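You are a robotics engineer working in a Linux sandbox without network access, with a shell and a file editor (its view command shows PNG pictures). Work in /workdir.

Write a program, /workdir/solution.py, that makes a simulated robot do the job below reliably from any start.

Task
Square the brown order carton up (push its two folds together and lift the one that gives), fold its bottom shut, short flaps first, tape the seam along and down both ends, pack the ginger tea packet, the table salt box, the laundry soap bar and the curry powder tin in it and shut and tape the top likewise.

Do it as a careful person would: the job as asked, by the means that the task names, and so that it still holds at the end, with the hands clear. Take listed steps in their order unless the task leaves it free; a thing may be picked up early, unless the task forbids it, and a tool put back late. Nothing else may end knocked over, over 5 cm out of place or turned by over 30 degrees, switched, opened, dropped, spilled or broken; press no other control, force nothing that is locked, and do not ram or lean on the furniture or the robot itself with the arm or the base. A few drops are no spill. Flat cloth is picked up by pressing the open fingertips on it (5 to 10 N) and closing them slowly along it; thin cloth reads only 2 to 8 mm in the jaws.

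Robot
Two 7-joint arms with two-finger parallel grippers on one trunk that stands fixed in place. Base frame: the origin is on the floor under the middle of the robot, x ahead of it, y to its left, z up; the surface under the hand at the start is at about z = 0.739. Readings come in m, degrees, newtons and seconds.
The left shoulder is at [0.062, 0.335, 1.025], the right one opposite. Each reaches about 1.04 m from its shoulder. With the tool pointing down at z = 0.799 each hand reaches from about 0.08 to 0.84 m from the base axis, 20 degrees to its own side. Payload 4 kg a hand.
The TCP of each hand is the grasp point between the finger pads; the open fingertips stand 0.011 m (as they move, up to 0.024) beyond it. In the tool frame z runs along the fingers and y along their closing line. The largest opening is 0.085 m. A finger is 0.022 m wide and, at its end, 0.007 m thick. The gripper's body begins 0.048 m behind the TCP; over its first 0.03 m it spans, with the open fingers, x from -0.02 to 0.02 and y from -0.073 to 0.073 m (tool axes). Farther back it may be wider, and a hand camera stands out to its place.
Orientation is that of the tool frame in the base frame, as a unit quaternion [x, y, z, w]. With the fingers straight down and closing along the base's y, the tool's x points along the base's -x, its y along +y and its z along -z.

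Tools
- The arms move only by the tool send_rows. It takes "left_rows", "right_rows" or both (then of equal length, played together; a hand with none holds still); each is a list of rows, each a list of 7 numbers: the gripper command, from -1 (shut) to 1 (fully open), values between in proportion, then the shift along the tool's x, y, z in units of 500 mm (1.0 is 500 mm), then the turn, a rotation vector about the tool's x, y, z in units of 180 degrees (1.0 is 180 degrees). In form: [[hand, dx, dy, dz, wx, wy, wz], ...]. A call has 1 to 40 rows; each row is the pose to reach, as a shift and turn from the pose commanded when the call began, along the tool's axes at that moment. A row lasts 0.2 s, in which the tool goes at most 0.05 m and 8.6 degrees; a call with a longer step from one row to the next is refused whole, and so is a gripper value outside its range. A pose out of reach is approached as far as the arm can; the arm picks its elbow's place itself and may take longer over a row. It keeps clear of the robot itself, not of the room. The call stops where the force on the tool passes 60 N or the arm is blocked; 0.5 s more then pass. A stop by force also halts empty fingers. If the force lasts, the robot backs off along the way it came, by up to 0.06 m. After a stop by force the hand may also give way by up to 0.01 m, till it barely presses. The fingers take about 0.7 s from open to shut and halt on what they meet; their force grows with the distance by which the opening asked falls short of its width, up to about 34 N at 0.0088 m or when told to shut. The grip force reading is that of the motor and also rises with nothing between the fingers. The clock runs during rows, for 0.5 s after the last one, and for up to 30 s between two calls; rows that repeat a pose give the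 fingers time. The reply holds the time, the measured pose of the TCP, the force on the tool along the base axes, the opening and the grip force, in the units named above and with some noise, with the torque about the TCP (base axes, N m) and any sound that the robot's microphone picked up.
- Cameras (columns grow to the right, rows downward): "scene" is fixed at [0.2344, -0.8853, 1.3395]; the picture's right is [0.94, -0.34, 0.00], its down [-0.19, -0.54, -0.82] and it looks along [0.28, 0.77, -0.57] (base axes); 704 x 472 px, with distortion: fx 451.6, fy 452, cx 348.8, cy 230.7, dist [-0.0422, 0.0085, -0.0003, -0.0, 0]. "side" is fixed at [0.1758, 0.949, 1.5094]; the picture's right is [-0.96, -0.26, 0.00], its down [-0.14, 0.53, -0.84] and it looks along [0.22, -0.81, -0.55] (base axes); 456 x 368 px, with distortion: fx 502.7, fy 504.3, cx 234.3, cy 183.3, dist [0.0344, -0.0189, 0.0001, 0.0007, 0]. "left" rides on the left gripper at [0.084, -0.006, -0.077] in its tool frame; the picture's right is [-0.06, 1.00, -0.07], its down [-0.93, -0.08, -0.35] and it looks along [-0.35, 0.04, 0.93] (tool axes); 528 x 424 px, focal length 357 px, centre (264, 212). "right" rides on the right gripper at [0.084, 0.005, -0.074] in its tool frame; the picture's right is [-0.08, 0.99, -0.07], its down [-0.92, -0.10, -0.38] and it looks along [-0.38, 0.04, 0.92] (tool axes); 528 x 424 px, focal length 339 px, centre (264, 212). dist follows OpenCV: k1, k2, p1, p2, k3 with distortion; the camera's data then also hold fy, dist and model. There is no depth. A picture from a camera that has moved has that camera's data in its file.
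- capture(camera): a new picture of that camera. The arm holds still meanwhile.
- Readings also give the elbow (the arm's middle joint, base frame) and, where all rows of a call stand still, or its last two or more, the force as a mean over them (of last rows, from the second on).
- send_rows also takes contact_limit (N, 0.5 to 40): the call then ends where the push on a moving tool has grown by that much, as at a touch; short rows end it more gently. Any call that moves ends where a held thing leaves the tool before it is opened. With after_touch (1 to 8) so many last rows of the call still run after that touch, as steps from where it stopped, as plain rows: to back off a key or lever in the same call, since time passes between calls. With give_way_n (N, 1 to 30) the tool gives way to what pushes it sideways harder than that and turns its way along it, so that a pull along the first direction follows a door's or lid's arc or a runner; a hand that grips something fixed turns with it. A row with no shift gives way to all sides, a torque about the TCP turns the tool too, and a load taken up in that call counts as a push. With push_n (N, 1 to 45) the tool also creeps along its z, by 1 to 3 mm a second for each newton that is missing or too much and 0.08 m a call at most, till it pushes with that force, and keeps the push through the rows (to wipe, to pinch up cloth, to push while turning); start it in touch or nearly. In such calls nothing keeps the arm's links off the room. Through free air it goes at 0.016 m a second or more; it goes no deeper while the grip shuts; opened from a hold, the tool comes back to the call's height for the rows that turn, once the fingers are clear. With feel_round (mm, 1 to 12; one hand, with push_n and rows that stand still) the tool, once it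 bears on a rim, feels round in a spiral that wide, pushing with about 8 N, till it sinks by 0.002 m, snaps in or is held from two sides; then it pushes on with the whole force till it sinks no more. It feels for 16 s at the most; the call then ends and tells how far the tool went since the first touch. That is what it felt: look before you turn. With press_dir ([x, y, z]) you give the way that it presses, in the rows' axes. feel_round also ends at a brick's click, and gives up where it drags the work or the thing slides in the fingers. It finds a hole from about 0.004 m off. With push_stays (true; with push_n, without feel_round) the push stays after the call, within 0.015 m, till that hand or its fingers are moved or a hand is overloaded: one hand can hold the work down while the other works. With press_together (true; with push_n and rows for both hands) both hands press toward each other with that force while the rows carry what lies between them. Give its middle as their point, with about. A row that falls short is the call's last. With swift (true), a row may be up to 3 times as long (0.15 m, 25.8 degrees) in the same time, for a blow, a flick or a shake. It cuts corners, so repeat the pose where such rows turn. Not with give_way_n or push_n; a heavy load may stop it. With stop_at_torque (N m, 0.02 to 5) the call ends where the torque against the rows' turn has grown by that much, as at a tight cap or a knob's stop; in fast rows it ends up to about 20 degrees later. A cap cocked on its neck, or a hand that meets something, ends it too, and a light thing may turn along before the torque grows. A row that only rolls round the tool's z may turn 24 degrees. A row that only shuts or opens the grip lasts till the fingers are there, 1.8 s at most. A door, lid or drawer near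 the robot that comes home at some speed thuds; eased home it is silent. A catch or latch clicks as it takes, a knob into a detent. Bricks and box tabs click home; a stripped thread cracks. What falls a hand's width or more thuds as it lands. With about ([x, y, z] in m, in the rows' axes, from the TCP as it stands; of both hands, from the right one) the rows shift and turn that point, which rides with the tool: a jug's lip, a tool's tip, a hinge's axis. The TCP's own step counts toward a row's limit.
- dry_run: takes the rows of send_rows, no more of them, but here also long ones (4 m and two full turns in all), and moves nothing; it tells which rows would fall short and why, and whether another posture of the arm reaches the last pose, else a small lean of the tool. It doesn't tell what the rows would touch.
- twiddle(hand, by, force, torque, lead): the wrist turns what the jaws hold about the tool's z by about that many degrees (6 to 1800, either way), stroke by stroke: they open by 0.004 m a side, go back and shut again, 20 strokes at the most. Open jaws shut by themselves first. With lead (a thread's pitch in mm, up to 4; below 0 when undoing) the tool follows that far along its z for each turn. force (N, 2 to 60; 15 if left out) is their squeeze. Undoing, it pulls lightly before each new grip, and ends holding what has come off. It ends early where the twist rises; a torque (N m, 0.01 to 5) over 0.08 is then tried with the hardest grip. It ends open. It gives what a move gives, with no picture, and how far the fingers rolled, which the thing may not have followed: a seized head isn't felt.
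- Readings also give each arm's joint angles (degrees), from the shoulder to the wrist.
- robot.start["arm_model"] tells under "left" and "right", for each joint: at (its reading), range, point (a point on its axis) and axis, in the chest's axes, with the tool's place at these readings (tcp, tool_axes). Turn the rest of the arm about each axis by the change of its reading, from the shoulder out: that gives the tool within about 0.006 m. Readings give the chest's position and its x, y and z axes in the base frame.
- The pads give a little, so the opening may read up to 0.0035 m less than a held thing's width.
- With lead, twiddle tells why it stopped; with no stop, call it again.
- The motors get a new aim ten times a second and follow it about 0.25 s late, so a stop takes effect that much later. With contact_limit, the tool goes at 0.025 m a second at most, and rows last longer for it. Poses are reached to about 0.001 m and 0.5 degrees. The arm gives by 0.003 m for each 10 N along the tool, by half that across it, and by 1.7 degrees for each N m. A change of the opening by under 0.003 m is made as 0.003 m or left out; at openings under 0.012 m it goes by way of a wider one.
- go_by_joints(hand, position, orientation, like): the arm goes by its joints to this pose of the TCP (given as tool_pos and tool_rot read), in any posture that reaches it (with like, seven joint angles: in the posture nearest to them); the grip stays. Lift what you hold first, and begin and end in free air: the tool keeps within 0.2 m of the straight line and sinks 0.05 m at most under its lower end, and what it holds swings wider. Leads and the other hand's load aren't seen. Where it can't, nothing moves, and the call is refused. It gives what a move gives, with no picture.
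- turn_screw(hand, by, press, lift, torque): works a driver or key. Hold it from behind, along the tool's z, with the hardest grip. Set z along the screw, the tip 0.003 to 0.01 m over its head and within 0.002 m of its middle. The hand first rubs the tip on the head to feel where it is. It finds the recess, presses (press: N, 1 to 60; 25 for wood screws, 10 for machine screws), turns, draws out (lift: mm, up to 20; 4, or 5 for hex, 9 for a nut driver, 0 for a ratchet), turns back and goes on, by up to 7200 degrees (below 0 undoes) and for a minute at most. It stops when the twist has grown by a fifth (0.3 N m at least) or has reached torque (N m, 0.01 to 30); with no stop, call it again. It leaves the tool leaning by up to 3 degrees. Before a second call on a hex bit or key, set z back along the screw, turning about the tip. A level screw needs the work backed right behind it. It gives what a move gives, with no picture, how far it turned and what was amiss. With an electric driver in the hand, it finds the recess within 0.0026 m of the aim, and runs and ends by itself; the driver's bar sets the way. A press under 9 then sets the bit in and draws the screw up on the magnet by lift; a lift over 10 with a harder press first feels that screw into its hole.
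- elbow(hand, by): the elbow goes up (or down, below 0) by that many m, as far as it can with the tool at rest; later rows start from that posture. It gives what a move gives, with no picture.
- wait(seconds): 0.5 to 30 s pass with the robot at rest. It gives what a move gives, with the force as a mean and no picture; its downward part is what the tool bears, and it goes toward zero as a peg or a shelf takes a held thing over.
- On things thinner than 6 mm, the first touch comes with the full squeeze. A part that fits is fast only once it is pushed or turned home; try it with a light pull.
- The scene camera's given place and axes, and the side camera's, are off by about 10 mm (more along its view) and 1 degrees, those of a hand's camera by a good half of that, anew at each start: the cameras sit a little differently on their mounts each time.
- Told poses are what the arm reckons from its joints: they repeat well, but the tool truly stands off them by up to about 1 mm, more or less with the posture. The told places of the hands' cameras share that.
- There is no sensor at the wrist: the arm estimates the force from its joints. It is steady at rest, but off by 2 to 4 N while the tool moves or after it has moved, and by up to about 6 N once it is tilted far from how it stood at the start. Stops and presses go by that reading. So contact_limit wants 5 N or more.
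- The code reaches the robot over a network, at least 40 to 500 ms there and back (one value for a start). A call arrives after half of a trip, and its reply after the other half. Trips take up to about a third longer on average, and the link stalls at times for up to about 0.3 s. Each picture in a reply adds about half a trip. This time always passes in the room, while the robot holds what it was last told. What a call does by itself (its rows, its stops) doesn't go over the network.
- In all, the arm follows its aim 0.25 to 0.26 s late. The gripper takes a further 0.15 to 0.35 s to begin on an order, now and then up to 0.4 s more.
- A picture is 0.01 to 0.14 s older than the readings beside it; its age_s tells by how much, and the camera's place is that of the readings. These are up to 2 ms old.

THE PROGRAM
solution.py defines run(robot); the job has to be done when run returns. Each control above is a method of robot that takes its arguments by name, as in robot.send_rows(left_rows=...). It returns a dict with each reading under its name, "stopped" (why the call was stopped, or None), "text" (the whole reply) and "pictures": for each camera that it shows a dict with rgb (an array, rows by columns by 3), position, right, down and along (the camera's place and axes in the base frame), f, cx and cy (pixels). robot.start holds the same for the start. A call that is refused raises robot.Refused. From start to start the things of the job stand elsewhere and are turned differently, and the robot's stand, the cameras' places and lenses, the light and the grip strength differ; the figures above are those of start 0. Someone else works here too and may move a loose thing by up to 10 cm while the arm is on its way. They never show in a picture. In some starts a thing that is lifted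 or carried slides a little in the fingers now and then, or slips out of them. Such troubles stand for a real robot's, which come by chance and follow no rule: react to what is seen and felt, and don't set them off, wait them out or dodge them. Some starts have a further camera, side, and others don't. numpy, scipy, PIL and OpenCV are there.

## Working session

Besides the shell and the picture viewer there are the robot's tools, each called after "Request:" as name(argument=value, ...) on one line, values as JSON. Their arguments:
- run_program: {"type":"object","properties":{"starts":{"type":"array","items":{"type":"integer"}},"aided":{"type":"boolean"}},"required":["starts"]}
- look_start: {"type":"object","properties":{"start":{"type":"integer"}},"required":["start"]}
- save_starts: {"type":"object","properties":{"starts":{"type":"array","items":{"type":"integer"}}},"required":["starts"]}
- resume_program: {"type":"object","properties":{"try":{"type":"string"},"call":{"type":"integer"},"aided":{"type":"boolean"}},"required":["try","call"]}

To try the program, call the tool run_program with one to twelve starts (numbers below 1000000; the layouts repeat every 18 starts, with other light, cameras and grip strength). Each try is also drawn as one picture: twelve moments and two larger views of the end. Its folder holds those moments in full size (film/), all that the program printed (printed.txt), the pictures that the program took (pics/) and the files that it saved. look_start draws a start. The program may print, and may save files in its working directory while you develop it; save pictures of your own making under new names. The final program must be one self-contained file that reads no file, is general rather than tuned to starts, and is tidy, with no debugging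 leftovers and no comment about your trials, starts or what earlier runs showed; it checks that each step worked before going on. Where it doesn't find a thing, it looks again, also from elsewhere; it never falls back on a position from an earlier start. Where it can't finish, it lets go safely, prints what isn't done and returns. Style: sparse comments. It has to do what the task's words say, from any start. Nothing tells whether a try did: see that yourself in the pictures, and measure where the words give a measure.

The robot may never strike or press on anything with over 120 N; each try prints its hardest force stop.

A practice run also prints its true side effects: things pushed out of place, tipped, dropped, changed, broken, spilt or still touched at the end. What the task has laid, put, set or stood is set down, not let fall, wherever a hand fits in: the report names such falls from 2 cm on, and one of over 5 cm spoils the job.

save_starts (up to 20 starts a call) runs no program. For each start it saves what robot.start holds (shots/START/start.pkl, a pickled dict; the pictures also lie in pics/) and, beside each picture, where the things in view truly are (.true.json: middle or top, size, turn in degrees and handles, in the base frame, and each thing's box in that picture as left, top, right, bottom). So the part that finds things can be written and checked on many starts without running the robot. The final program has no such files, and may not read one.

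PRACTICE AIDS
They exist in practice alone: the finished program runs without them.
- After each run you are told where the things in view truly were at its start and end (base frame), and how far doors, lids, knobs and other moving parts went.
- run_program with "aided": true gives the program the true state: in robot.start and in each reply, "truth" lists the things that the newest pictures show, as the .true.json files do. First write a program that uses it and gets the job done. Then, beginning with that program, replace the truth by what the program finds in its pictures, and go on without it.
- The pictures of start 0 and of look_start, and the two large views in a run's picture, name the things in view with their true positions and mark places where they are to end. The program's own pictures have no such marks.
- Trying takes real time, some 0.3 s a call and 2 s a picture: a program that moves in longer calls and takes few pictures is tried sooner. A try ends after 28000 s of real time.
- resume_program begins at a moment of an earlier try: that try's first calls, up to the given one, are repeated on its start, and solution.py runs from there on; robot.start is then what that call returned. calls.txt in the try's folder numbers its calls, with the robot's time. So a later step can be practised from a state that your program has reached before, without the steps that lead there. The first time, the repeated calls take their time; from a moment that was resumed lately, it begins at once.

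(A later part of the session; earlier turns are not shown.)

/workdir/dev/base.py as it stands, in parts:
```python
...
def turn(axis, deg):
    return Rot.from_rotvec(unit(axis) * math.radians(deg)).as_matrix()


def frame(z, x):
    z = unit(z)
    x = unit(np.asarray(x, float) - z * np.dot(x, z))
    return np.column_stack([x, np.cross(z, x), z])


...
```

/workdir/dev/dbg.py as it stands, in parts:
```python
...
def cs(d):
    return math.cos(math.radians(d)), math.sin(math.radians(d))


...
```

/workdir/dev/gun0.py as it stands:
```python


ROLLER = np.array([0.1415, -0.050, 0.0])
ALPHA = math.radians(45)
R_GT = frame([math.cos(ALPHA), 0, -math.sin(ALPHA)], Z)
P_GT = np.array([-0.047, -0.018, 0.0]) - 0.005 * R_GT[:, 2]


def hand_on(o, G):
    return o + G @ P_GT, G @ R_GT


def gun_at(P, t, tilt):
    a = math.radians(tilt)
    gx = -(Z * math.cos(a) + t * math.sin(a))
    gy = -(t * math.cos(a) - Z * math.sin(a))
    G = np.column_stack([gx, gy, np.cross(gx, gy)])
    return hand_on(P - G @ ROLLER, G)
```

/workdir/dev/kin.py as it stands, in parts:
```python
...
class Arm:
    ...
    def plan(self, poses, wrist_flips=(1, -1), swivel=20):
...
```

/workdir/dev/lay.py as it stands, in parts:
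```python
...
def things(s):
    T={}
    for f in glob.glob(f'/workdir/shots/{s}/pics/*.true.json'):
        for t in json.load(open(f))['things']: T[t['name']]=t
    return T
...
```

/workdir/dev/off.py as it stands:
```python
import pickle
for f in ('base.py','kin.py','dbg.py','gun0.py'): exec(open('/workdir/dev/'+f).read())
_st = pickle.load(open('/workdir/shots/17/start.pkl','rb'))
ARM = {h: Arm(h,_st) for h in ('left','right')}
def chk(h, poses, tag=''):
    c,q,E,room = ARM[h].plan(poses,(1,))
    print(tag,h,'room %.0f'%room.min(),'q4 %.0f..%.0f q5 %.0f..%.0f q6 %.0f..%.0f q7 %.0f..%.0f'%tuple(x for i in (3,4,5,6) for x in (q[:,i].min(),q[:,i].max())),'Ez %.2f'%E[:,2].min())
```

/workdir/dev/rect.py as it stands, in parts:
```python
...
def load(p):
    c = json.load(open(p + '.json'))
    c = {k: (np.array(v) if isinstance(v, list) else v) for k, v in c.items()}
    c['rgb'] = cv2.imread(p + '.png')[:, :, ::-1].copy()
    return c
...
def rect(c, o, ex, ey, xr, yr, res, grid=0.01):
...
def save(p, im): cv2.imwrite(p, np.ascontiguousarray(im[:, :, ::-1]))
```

View /workdir/v/a.png

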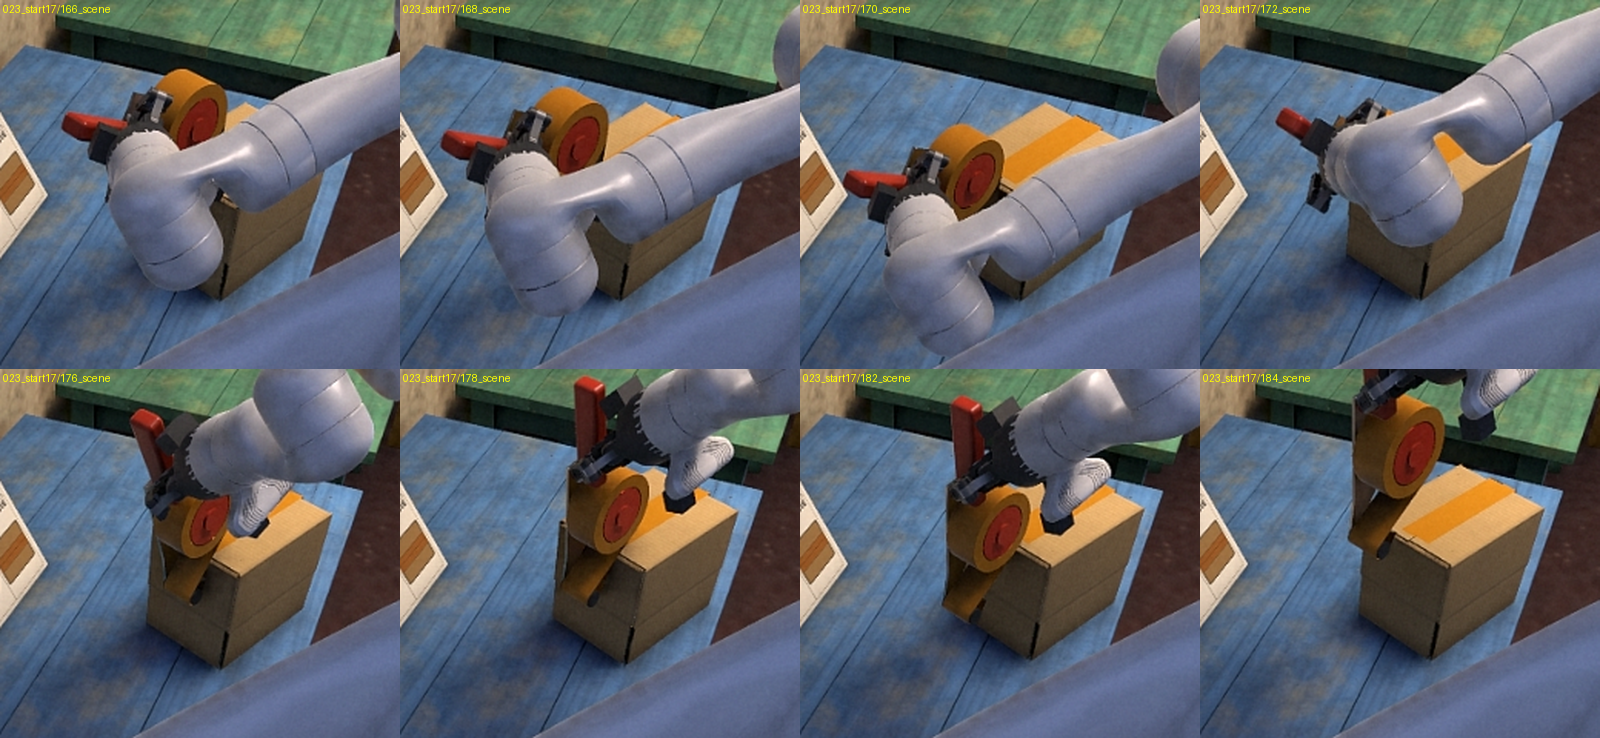

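```bash
cd /workdir
cat > /tmp/t.py <<'E'
exec(open('/workdir/dev/off.py').read())
import sys; sys.path.insert(0,'/workdir/dev')
from rect import *
a = turn(Z, -6.5) @ Y
top = np.array([0.5395, -0.076, 0.923])
out=[]
for f,(s,z) in (('174',(0.134,-0.05)),('178',(0.17,0.03))):
    import glob
    if not glob.glob(f'/workdir/runs/022_start17/pics/{f}_left.png'): f='173'
    p,R=gun_at(top+a*s+Z*z,a,10); G=R@R_GT.T; o=p-G@P_GT
    c=load(f'/workdir/runs/022_start17/pics/{f}_left')
    out.append(rect(c,o-G[:,2]*0.029,G[:,0],G[:,1],(-0.06,0.17),(-0.08,0.07),0.0004))
sys.path.insert(0,'/workdir/dev')
from lay import things
save('/workdir/v/a.png',np.hstack(out))
E
python3 /tmp/t.py
```

```text
(no output)
```

View /workdir/v/a.png

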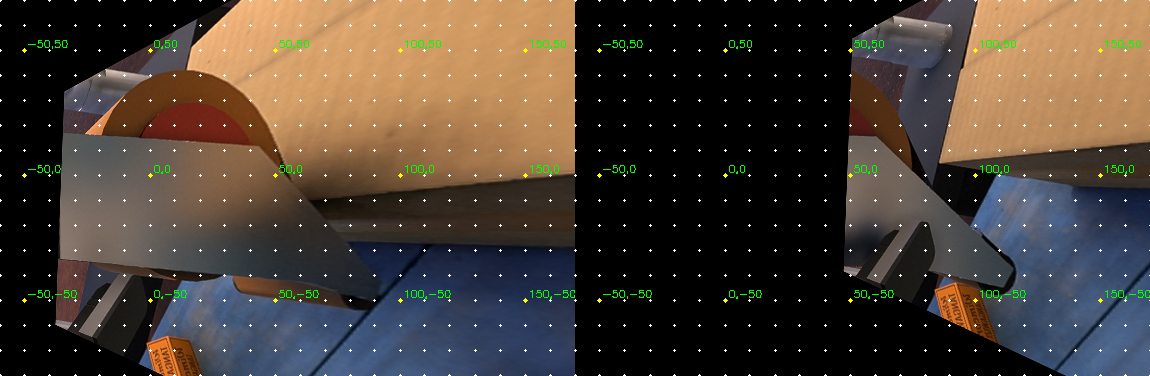

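```bash
cd /workdir
cat > /tmp/t.py <<'E'
exec(open('/workdir/dev/off.py').read())
import time
def gun(P,t,tilt,al,cam):
    a=math.radians(tilt); gx=-(Z*math.cos(a)+t*math.sin(a)); gy=-(t*math.cos(a)-Z*math.sin(a)); G=np.column_stack([gx,gy,np.cross(gx,gy)])
    co,si=cs(al); R=frame([co,0,-si],np.array([si,0,co])*cam)
    return P-G@ROLLER+G@np.array([-0.05,-0.018,0]),G@R
A=ARM['right']
def room(x,y,td,al,cam=1,full=False):
    t=turn(Z,td)@X; out=[]
    for H in (0.92,0.847):
        top=np.array([x,y,H])
        L=[gun(top+t*s+Z*z,t,ti,al,cam) for s,z,ti in((-0.13,-0.05,5),(-0.12,0.02,5),(0,0.012,25),(0.11,0.012,48),(0.135,-0.05,48))]
        r=A.plan(L,(1,))
        if full: print(r[1].round(),r[2][:,2],r[3])
        out.append(r[3].min())
    return min(out)
for al in (60,75,90,105,120):
  print('alpha',al)
  for x in (0.34,0.42,0.5,0.58):
    s=''
    for y in (0,-0.1,-0.2,-0.3):
        rs={td:max(room(x,y,td,al,c) for c in (1,-1)) for td in range(130,251,10)}
        ok=[k for k in rs if rs[k]>8]; b=max(rs,key=rs.get)
        s+=f'  y{y}: {b}/{rs[b]:.0f} [{ok[0] if ok else ""}-{ok[-1] if ok else ""}]'
    print(x,s)
E
time python3 /tmp/t.py
```

```text
alpha 60
0.34   y0: 240/12 [240-240]  y-0.1: 230/17 [230-240]  y-0.2: 220/21 [210-230]  y-0.3: 200/20 [190-210]
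0.42   y0: 140/6 [-]  y-0.1: 220/16 [220-220]  y-0.2: 210/17 [210-220]  y-0.3: 200/18 [190-210]
0.5   y0: 130/17 [130-140]  y-0.1: 130/5 [-]  y-0.2: 200/12 [200-200]  y-0.3: 190/15 [190-190]
0.58   y0: 140/22 [130-150]  y-0.1: 130/15 [130-130]  y-0.2: 130/2 [-]  y-0.3: 180/1 [-]
alpha 75
0.34   y0: 230/15 [230-240]  y-0.1: 230/22 [220-240]  y-0.2: 220/19 [210-230]  y-0.3: 200/17 [190-210]
0.42   y0: 220/15 [220-220]  y-0.1: 220/18 [210-220]  y-0.2: 210/20 [200-220]  y-0.3: 200/19 [190-210]
0.5   y0: 130/5 [-]  y-0.1: 200/9 [200-200]  y-0.2: 200/18 [200-200]  y-0.3: 190/18 [180-190]
0.58   y0: 130/15 [130-140]  y-0.1: 130/6 [-]  y-0.2: 180/4 [-]  y-0.3: 180/4 [-]
alpha 90
0.34   y0: 230/21 [220-240]  y-0.1: 230/23 [220-240]  y-0.2: 210/18 [200-220]  y-0.3: 190/16 [190-200]
0.42   y0: 220/19 [210-220]  y-0.1: 220/20 [210-220]  y-0.2: 210/22 [200-220]  y-0.3: 190/21 [180-200]
0.5   y0: 200/12 [200-200]  y-0.1: 200/18 [200-200]  y-0.2: 200/20 [190-200]  y-0.3: 190/19 [180-190]
0.58   y0: 190/8 [-]  y-0.1: 190/8 [-]  y-0.2: 180/14 [180-180]  y-0.3: 170/13 [170-170]
alpha 105
0.34   y0: 230/20 [220-240]  y-0.1: 220/20 [210-230]  y-0.2: 210/19 [200-220]  y-0.3: 190/17 [180-200]
0.42   y0: 210/19 [210-220]  y-0.1: 210/22 [200-220]  y-0.2: 200/21 [190-210]  y-0.3: 190/22 [180-200]
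0.5   y0: 200/17 [190-200]  y-0.1: 200/19 [190-200]  y-0.2: 190/21 [180-200]  y-0.3: 180/23 [170-190]
0.58   y0: 180/16 [140-180]  y-0.1: 180/17 [180-180]  y-0.2: 180/16 [170-180]  y-0.3: 170/20 [160-170]
alpha 120
0.34   y0: 220/17 [210-230]  y-0.1: 220/14 [210-220]  y-0.2: 210/15 [200-220]  y-0.3: 190/17 [180-200]
0.42   y0: 200/17 [190-210]  y-0.1: 200/18 [190-210]  y-0.2: 190/16 [190-200]  y-0.3: 180/18 [170-190]
0.5   y0: 190/17 [130-200]  y-0.1: 190/16 [180-190]  y-0.2: 180/19 [170-190]  y-0.3: 170/19 [160-180]
0.58   y0: 170/22 [130-180]  y-0.1: 170/20 [150-180]  y-0.2: 170/20 [160-180]  y-0.3: 160/20 [150-170]
real	0m5.013s
user	0m5.157s
sys	0m0.040s
```

Request:
save_starts(starts=[18,19,21,23,25,36,43,61,1007,1008,5003,5004])

```text
shots/18: start.pkl, pics/000_scene.true.json, pics/000_right.true.json, pics/000_left.true.json, pics/000_side.true.json
shots/19: start.pkl, pics/000_scene.true.json, pics/000_right.true.json, pics/000_left.true.json, pics/000_side.true.json
shots/21: start.pkl, pics/000_scene.true.json, pics/000_right.true.json, pics/000_left.true.json, pics/000_side.true.json
shots/23: start.pkl, pics/000_scene.true.json, pics/000_right.true.json, pics/000_left.true.json, pics/000_side.true.json
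shots/25: start.pkl, pics/000_scene.true.json, pics/000_right.true.json, pics/000_left.true.json, pics/000_side.true.json
shots/36: start.pkl, pics/000_scene.true.json, pics/000_right.true.json, pics/000_left.true.json, pics/000_side.true.json
shots/43: start.pkl, pics/000_scene.true.json, pics/000_right.true.json, pics/000_left.true.json, pics/000_side.true.json
shots/61: start.pkl, pics/000_scene.true.json, pics/000_right.true.json, pics/000_left.true.json, pics/000_side.true.json
shots/1007: start.pkl, pics/000_scene.true.json, pics/000_right.true.json, pics/000_left.true.json, pics/000_side.true.json
shots/1008: start.pkl, pics/000_scene.true.json, pics/000_right.true.json, pics/000_left.true.json, pics/000_side.true.json
shots/5003: start.pkl, pics/000_scene.true.json, pics/000_right.true.json, pics/000_left.true.json, pics/000_side.true.json
shots/5004: start.pkl, pics/000_scene.true.json, pics/000_right.true.json, pics/000_left.true.json, pics/000_side.true.json
```

```bash
cd /workdir
python3 - <<'E'
import sys; sys.path.insert(0,'dev')
from lay import *
for s in (0,18,36,1008,7,25,43,61):
    T=things(s); print(s,'|'.join(f"{n.split()[-2][:4]} {t['centre']} {t['yaw']:.0f}" for n,t in sorted(T.items()) if 'size' in t and 'centre' in t))
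import os,collections
S=collections.defaultdict(set)
for s in os.listdir('shots'):
    for n,t in things(s).items():
        if 'size' in t: S[n].add((tuple(t['size']),t.get('tilt')))
for n in S: print(n,S[n])
E
```

```text
0 orde [0.46, -0.254, 0.74] -91|powd [0.416, 0.238, 0.76] 12|tea [0.32, 0.086, 0.757] -19|soap [0.47, -0.008, 0.756] -162|salt [0.578, 0.218, 0.759] 7
18 orde [0.46, -0.254, 0.74] -91|cart [0.779, -0.226, 0.871] -85|powd [0.416, 0.238, 0.76] 12|tea [0.32, 0.086, 0.757] -19|soap [0.47, -0.008, 0.756] -162|tape [0.467, -0.606, 0.768] 53|salt [0.578, 0.218, 0.759] 7
36 orde [0.46, -0.254, 0.74] -91|cart [0.779, -0.226, 0.871] -85|powd [0.416, 0.238, 0.76] 12|tea [0.32, 0.086, 0.757] -19|soap [0.47, -0.008, 0.756] -162|tape [0.467, -0.606, 0.768] 53|salt [0.578, 0.218, 0.759] 7
1008 orde [0.46, -0.254, 0.74] -91|cart [0.779, -0.226, 0.871] -85|powd [0.416, 0.238, 0.76] 12|tea [0.32, 0.086, 0.757] -19|soap [0.47, -0.008, 0.756] -162|tape [0.467, -0.606, 0.768] 53|salt [0.578, 0.218, 0.759] 7
7 orde [0.704, -0.191, 0.746] -84|powd [0.438, -0.111, 0.765] 37|tea [0.674, 0.065, 0.762] -55|soap [0.547, 0.211, 0.761] 70|tape [0.74, -0.585, 0.773] 25|salt [0.537, -0.019, 0.764] 150
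25 orde [0.705, -0.191, 0.746] -84|powd [0.438, -0.111, 0.765] 37|tea [0.674, 0.065, 0.762] -55|soap [0.547, 0.211, 0.761] 70|salt [0.537, -0.019, 0.764] 150
43 orde [0.705, -0.191, 0.746] -84|powd [0.438, -0.111, 0.765] 37|tea [0.674, 0.065, 0.762] -55|soap [0.547, 0.211, 0.761] 70|salt [0.537, -0.019, 0.764] 150
61 orde [0.705, -0.191, 0.746] -84|powd [0.438, -0.111, 0.765] 37|tea [0.674, 0.065, 0.762] -55|soap [0.547, 0.211, 0.761] 70|salt [0.537, -0.019, 0.764] 150
brown order carton {((0.21, 0.101, 0.004), 0)}
ginger tea packet {((0.095, 0.05, 0.036), 0)}
brown order carton inside {((0.198, 0.138), None)}
table salt box {((0.085, 0.052, 0.04), 0)}
laundry soap bar {((0.1, 0.046, 0.034), 0)}
curry powder tin {((0.05, 0.05, 0.042), 0)}
carton leaflet {((0.42, 0.193, 0.265), 0)}
red tape gun {((0.307, 0.125, 0.058), 0)}
```

```bash
mkdir -p /workdir/src && cd /workdir/src && cat > a_geo.py <<'E'
"""Erects, tapes, packs and seals the order carton. Lengths are in metres, angles in degrees."""
import itertools
import math

import cv2
import numpy as np
from scipy.optimize import least_squares
from scipy.spatial.transform import Rotation

X, Y, Z = np.eye(3)
HANDS = ('left', 'right')
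OPEN = 0.085

# Carton, measured from its middle to the middle of the board.
HALF_LENGTH, HALF_WIDTH = 0.107, 0.0765
SHORT_HINGE, LONG_HINGE = 0.047, 0.051
FLAP, SKIN = 0.076, 0.002
FLAT_HALF = 0.180

GOODS = {
    'ginger tea packet': (0.095, 0.050, 0.036),
    'table salt box': (0.085, 0.052, 0.040),
    'laundry soap bar': (0.100, 0.046, 0.034),
    'curry powder tin': (0.050, 0.050, 0.042),
}
TIN = 'curry powder tin'

# Tape gun in its own axes: x to the nose, y to the side of the roll, z off the steel plate.
GUN_SIZE = (0.307, 0.125, 0.058)
HANDLE = np.array([-0.050, -0.018, 0.0])
ROLL, ROLL_RADIUS = np.array([0.036, 0.009, 0.0]), 0.053
ROLLER, ROLLER_RADIUS = np.array([0.1415, -0.050, 0.0]), 0.012


class Trouble(Exception):
    pass


def unit(v):
    v = np.asarray(v, float)
    return v / np.linalg.norm(v)


def cos_sin(deg):
    return math.cos(math.radians(deg)), math.sin(math.radians(deg))


def swung(a, b, deg):
    c, s = cos_sin(deg)
    return a * c + b * s


def turn(axis, deg):
    return cv2.Rodrigues(unit(axis) * math.radians(deg))[0]


def heading(v):
    return math.degrees(math.atan2(v[1], v[0]))


def wrap(deg, period=360):
    return (deg + period / 2) % period - period / 2


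def frame(z, x):
    z = unit(z)
    x = unit(x - z * np.dot(x, z))
    return np.column_stack([x, np.cross(z, x), z])


def angle(a, b):
    return math.degrees(math.acos(np.clip((np.trace(a.T @ b) - 1) / 2, -1, 1)))


def blend(a, b, s):
    twist = Rotation.from_matrix(a[1].T @ b[1]).as_rotvec()
    return a[0] + s * (b[0] - a[0]), a[1] @ cv2.Rodrigues(s * twist)[0]


def shifted(pose, by):
    return pose[0] + by, pose[1]


def carried(pose, about, to, R):
    return to + R @ (pose[0] - about), R @ pose[1]


def by_hand(steps):
    return {h: [step[h] for step in steps] for h in steps[0]}


def tip_length(gap):
    return float(np.interp(gap, [0, 0.03, 0.05, 0.07, OPEN], [0.024, 0.0232, 0.0212, 0.0168, 0.011]))


def touching(R, point, normal, gap=0.0, finger=0):
    """Tool pose at which the fingertips (or the one on that side of the tool) touch a plane."""
    thick = 0.0035 if finger else gap / 2 + 0.007
    stand_off = abs(R[:, 0] @ normal) * 0.011 + abs(R[:, 1] @ normal) * thick
    return point + normal * stand_off - R @ [0, finger * (gap / 2 + thick), tip_length(gap)], R


class Box:
    def __init__(self, centre, R, size):
        self.centre, self.R, self.half = np.array(centre, float), R, np.array(size) / 2

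    def distance(self, points):
        q = np.abs((points - self.centre) @ self.R) - self.half
        return np.linalg.norm(np.maximum(q, 0), axis=-1) + np.minimum(q.max(-1), 0)


class Arm:
    """Shoulder, elbow and wrist model of one arm, to tell how well it reaches a chain of poses."""
    SWIVELS = np.arange(-40, 91, 10)
    LIMITS = np.array([175, 126, 175, 145, 175, 117, 175.0])

    def __init__(self, hand, start):
        model = start['arm_model'][hand]
        points = np.array(model['point']) + start['chest position']
        self.side = 1 if hand == 'left' else -1
        self.shoulder = np.r_[points[0, :2], points[1, 2]]
        self.upper = np.linalg.norm(points[3] - points[1])
        self.fore = np.linalg.norm(points[5] - points[3])
        self.hand = np.linalg.norm(np.array(model['tcp']) - model['point'][5])

    def orientation(self, q):
        s = self.side
        return (turn(Z, -s * q[0]) @ turn(Y, q[1]) @ turn(Z, s * q[2]) @ turn(Y, q[3])
                @ turn(Z, s * q[4]) @ turn(Y, q[5]) @ turn(Z, s * q[6] + 180))

    def postures(self, poses):
        """Joint angles, elbow places and degrees of room for each pose and each swivel of the elbow."""
        def euler(M):
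            return np.degrees([np.arctan2(M[..., 1, 2], M[..., 0, 2]), np.arccos(np.clip(M[..., 2, 2], -1, 1)),
                               np.arctan2(M[..., 2, 1], -M[..., 2, 0])])

        def units(v):
            return v / np.linalg.norm(v, axis=-1, keepdims=True)

        a, b, s = self.upper, self.fore, self.side
        R = np.array([pose[1] for pose in poses])[:, None]
        wrist = np.array([pose[0] for pose in poses])[:, None] - self.hand * R[..., 2] - self.shoulder
        reach = np.linalg.norm(wrist, axis=-1, keepdims=True)
        n, span = wrist / reach, np.clip(reach, a - b + 0.002, a + b - 0.002)
        along = (a * a - b * b + span ** 2) / (2 * span)
        up = units(Z - n * n[..., 2:])
        swivel = np.radians(self.SWIVELS)[None, :, None]
        elbow = n * along + np.sqrt(a * a - along ** 2) * (np.cos(swivel) * up + np.sin(swivel) * s * np.cross(up, n))
        upper, fore = elbow / a, (n * span - elbow) / b
        axis = units(np.cross(upper, fore))
        q1, q2, q3 = euler(np.stack([np.cross(axis, upper), axis, upper], -1))
        q5, q6, q7 = euler(np.stack([np.cross(axis, fore), axis, fore], -2) @ (R * [-1, -1, 1]))
        q4 = np.degrees(np.arccos(np.clip((upper * fore).sum(-1), -1, 1)))
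        q = np.stack([-s * q1, q2, s * q3, q4, s * q5, q6, s * q7], -1)
        room = np.minimum((self.LIMITS - np.abs(q)).min(-1), (a + b - reach[..., 0]) * 500)
        return q, elbow + self.shoulder, np.minimum(room, q6 - 8)

    def plan(self, poses, now=None):
        """Cost, joint angles and elbow places of the chain of postures that keeps most room."""
        q, elbow, room = self.postures(poses)
        own = (np.maximum(0, 22 - room) ** 2 + 500 * np.maximum(0, 5 - room) + 0.03 * (self.SWIVELS - 20) ** 2
               + 1e5 * np.maximum(0, self.shoulder[2] + 0.02 - elbow[..., 2]) ** 2)
        cost = own[0] + (0 if now is None else 1e5 * (np.abs(q[0] - now).max(1) > 130))
        links = []
        for k in range(1, len(poses)):
            jump = np.abs(q[k][:, None] - q[k - 1][None]).max(2)
            total = cost[None] + 0.01 * jump ** 2 + 1e5 * (jump > 130)
            links.append(total.argmin(1))
            cost = own[k] + total.min(1)
        chain = [int(cost.argmin())]
        for link in reversed(links):
            chain.insert(0, int(link[chain[0]]))
        pick = np.arange(len(poses)), chain
        return own[pick].max() + 1e5 * (cost.min() - own[pick].sum() >= 1e5), q[pick], elbow[pick]
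E
cat > b_bot.py <<'E'


class Bot:
    """Moves the hands to poses in the base frame and keeps them clear of the known things."""
    # Spheres (x, y, z, radius) that cover gripper, camera and wrist in the tool's axes.
    BODY = [(0, 0.048, -0.05, 0.022), (0, -0.048, -0.05, 0.022), (0, 0.048, -0.08, 0.024), (0, -0.048, -0.08, 0.024),
            (0, 0, -0.115, 0.04), (0, 0, -0.17, 0.045), (0, 0, -0.24, 0.05), (0, 0, -0.31, 0.06),
            (0.082, 0, -0.096, 0.027), (0.06, 0, -0.164, 0.038), (-0.038, 0, -0.1, 0.022)]

    def __init__(self, robot):
        self.robot = robot
        self.last = robot.start
        self.arm = {h: Arm(h, robot.start) for h in HANDS}
        self.aim = {h: self.pose(h) for h in HANDS}
        self.jaw = {h: self.gap(h) for h in HANDS}
        self.load = {h: [] for h in HANDS}
        self.things = {}
        self.table = None
        self.heard = ''

    def pose(self, h):
        return np.array(self.last[h + '_tool_pos']), Rotation.from_quat(self.last[h + '_tool_rot']).as_matrix()

    def gap(self, h):
        return self.last[h + '_finger_gap']

    def force(self, h):
        return np.array(self.last.get(h + '_mean force') or self.last[h + '_wrist_force'])

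    def joints(self, h):
        return np.array(self.last[h + '_joint angles'])

    def spheres(self, h, poses, elbows, gap):
        own = np.array(self.BODY + [(0, s * (gap / 2 + 0.004), z, 0.011) for s in (1, -1)
                                    for z in (-0.02, tip_length(gap) - 0.011)] + self.load[h])
        hand = np.array([p + own[:, :3] @ R.T for p, R in poses])
        wrist, shoulder = hand[:, 7], self.arm[h].shoulder
        links = [wrist + s * (elbows - wrist) for s in (0.25, 0.5, 0.75, 1)]
        links += [elbows + s * (shoulder - elbows) for s in (0.25, 0.5, 0.75, 1)]
        links += [links[-1] - Z * 0.1, links[-1] - Z * 0.2]
        return np.concatenate([hand, np.stack(links, 1)], 1), np.r_[own[:, 3], [0.055] * len(links)]

    def rate(self, tracks, jaw=None, skip=(), margin=0.02, onward=False):
        """How awkward these poses are for the joints, and how near they come to things and to each other."""
        cost, bodies = 0.0, []
        for h, poses in tracks.items():
            strain, _, elbows = self.arm[h].plan(poses, self.joints(h) if onward else None)
            points, radii = self.spheres(h, poses, elbows, (jaw or {}).get(h, self.jaw[h]))
            bodies.append((points, radii))
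            gaps = [(box.distance(points) - radii).min() for name, box in self.things.items() if name not in skip]
            if self.table is not None:
                gaps.append((points[..., 2] - radii).min() - self.table + margin)
            cost += strain + sum(2000 * (max(0, margin - gap) / margin) ** 2 for gap in gaps)
        if len(bodies) == 2:
            (a, ra), (b, rb) = bodies
            gap = (np.linalg.norm(a[:, :, None] - b[:, None], axis=3) - ra[:, None] - rb).min()
            cost += 1000 * (max(0, margin - gap) / margin) ** 2
        return cost

    def row(self, h, p, R, jaw):
        p0, R0 = self.aim[h]
        turned = Rotation.from_matrix(R0.T @ R).as_rotvec() / math.pi
        return [float(v) for v in (np.clip(2 * jaw / OPEN - 1, -1, 1), *(R0.T @ (p - p0) / 0.5), *turned)]

    def play(self, tracks, **options):
        """Sends rows of (place, orientation, opening). Returns why they ended early, or None."""
        for i in range(0, len(next(iter(tracks.values()))), 40):
            part = {h: track[i:i + 40] for h, track in tracks.items()}
            rows = {h + '_rows': [self.row(h, *r) for r in track] for h, track in part.items()}
            self.last = self.robot.send_rows(**rows, **options)
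            self.heard += self.last.get('heard') or ''
            why = self.last['stopped']
            for h, track in part.items():
                self.aim[h], self.jaw[h] = track[-1][:2], track[-1][2]
                p, R = self.pose(h)
                if not why and (np.linalg.norm(p - self.aim[h][0]) > 0.025 or angle(R, self.aim[h][1]) > 10):
                    why = f'the {h} hand fell short'
            if why:
                self.aim.update({h: self.pose(h) for h in part})
                return why
        return None

    def path(self, goals, step, deg):
        now, tracks = dict(self.aim), {h: [] for h in goals}
        for k in range(max(map(len, goals.values()))):
            to = {h: poses[min(k, len(poses) - 1)] for h, poses in goals.items()}
            n = math.ceil(max(max(np.linalg.norm(to[h][0] - now[h][0]) / step, angle(now[h][1], to[h][1]) / deg, 1)
                              for h in goals))
            for h in goals:
                tracks[h] += [blend(now[h], to[h], (i + 1) / n) for i in range(n)]
            now = to
        return tracks

    def attempt(self, goals, step=0.04, deg=8.0, hold=0, jaw=None, **options):
        goals = {h: g if isinstance(g, list) else [g] for h, g in goals.items()}
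        jaw = {**self.jaw, **(jaw or {})}
        return self.play({h: [(*pose, jaw[h]) for pose in track + track[-1:] * hold]
                          for h, track in self.path(goals, step, deg).items()}, **options)

    def move(self, goals, **how):
        why = self.attempt(goals, **how)
        if why:
            raise Trouble(why)

    def shift(self, by, **how):
        self.move({h: shifted(self.aim[h], d) for h, d in by.items()}, **how)

    def grip(self, **jaws):
        self.play({h: [(*self.aim[h], gap)] * 2 for h, gap in jaws.items()})

    def route(self, h, poses, height, inward):
        """Waypoints to the first of these poses, turning the tool the way round that its joints allow."""
        arm, home = self.arm[h], np.array([0.42, self.arm[h].side * 0.3, 0])
        ends = []
        for p, R in (self.aim[h], poses[0]):
            via = p + inward * (home - p)
            ends.append((np.r_[via[:2], max(p[2], height)], R))
        q0 = arm.plan([self.aim[h], ends[0]], self.joints(h))[1][-1]
        q1 = arm.plan([ends[1]] + poses)[1][0]
        n = math.ceil(np.abs(q1 - q0).max() / 30 + 1e-6)
        middle = [(ends[0][0] + s * (ends[1][0] - ends[0][0]), arm.orientation(q0 + s * (q1 - q0)))
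                  for s in np.arange(1, n) / n]
        return [ends[0]] + middle + [ends[1], poses[0]]

    def travel(self, goals, jaw=None, skip=()):
        """Takes each hand through free air to the first of its poses, in a posture that suits the others."""
        todo = {h: g if isinstance(g, list) else [g] for h, g in goals.items()}
        while todo:
            best = {}
            for h, poses in todo.items():
                other = HANDS[h == 'left']
                low = min(self.aim[h][0][2], poses[0][0][2])
                ways = []
                for rise, inward in itertools.product((0, 0.06, 0.12, 0.2, 0.28, 0.36), (0, 0.35, 0.8)):
                    way = self.route(h, poses, low + rise, inward)
                    track = self.path({h: way}, 0.03, 15)[h]
                    cost = self.rate({h: track, other: [self.aim[other]]}, jaw, skip, 0.03, onward=True)
                    ways.append((cost + 8 * len(track), way))
                best[h] = min(ways, key=lambda w: w[0])
            h = min(best, key=lambda k: best[k][0])
            poses = todo.pop(h)
            if self.attempt({h: best[h][1]}, step=0.048, deg=8.4, jaw=jaw) or self.joints(h)[5] < 0:
                self.untwist(h, poses)
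            self.aim[h] = self.pose(h)

    def untwist(self, h, poses):
        p, R = poses[0]
        try:
            self.last = self.robot.go_by_joints(hand=h, position=(p + Z * 0.05).tolist(),
                                                orientation=Rotation.from_matrix(R).as_quat().tolist(),
                                                like=self.arm[h].plan(poses)[1][0].tolist())
        except self.robot.Refused as refusal:
            raise Trouble(f'the {h} hand cannot get there: {refusal}') from None
        self.aim[h] = self.pose(h)
        self.move({h: poses[0]})
E
cd /workdir && python3 - <<'E'
import pickle,json
s=pickle.load(open('shots/5/start.pkl','rb'))
print({k:(v if k!='rgb' else v.shape) for k,v in s['pictures']['left'].items()})
print(s['text'][-400:]); print(s.keys())
E
```

```text
{'position': array([0.3596, 0.1302, 1.129 ]), 'right': array([ 0.0314,  0.9994, -0.0096]), 'down': array([ 0.9311, -0.0258,  0.3638]), 'along': array([ 0.3634, -0.0203, -0.9315]), 'f': 298.8, 'cx': 264.0, 'cy': 212.0, 'age_s': 0.047, 'rgb': (424, 528, 3)}
right_tool_pos: [0.4691, -0.2754, 1.0168]
right_tool_rot: [0.001, 1.0, 0.001, 0.0]
right_wrist_force: [0.0, 0.0, 0.0]
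right_moment: [0.0, 0.0, 0.0]
right_finger_gap: 0.0853
right_grip_force: 0.1
right_joint angles: [-39.4, 38.7, -81.8, 91.6, 38.4, 83.5, 134.6]
right_elbow: [0.2529, -0.5018, 1.3572]
chest position: [-0.0, -0.0, 1.0248]
chest axes: [[1.0, 0.0, 0.0], [0.0, 1.0, 0.0], [0.0, 0.0, 1.0]]
dict_keys(['stopped', 'text', 't', 'left_tool_pos', 'left_tool_rot', 'left_wrist_force', 'left_moment', 'left_finger_gap', 'left_grip_force', 'left_joint angles', 'left_elbow', 'right_tool_pos', 'right_tool_rot', 'right_wrist_force', 'right_moment', 'right_finger_gap', 'right_grip_force', 'right_joint angles', 'right_elbow', 'chest position', 'chest axes', 'pictures', 'arm_model'])
```

```bash
cd /workdir && ls src dev runs | head -100
```

```text
dev:
base.py
dbg.py
e1.py
e2.py
e3.py
e4.py
e5.py
e6.py
e7.py
e8.py
e9.py
gun0.py
kin.py
lay.py
mk.py
mont.py
off.py
rect.py
top.py

runs:
002_start5
003_start11
004_start11
005_start11
006_start17
007_start17
008_start17
009_start17
010_start17
011_start17
012_start17
013_start17
014_start17
015_start17
016_start17
017_start17
018_start17
019_start17
020_start17
021_start17
022_start17
023_start17

src:
a_geo.py
b_bot.py
```

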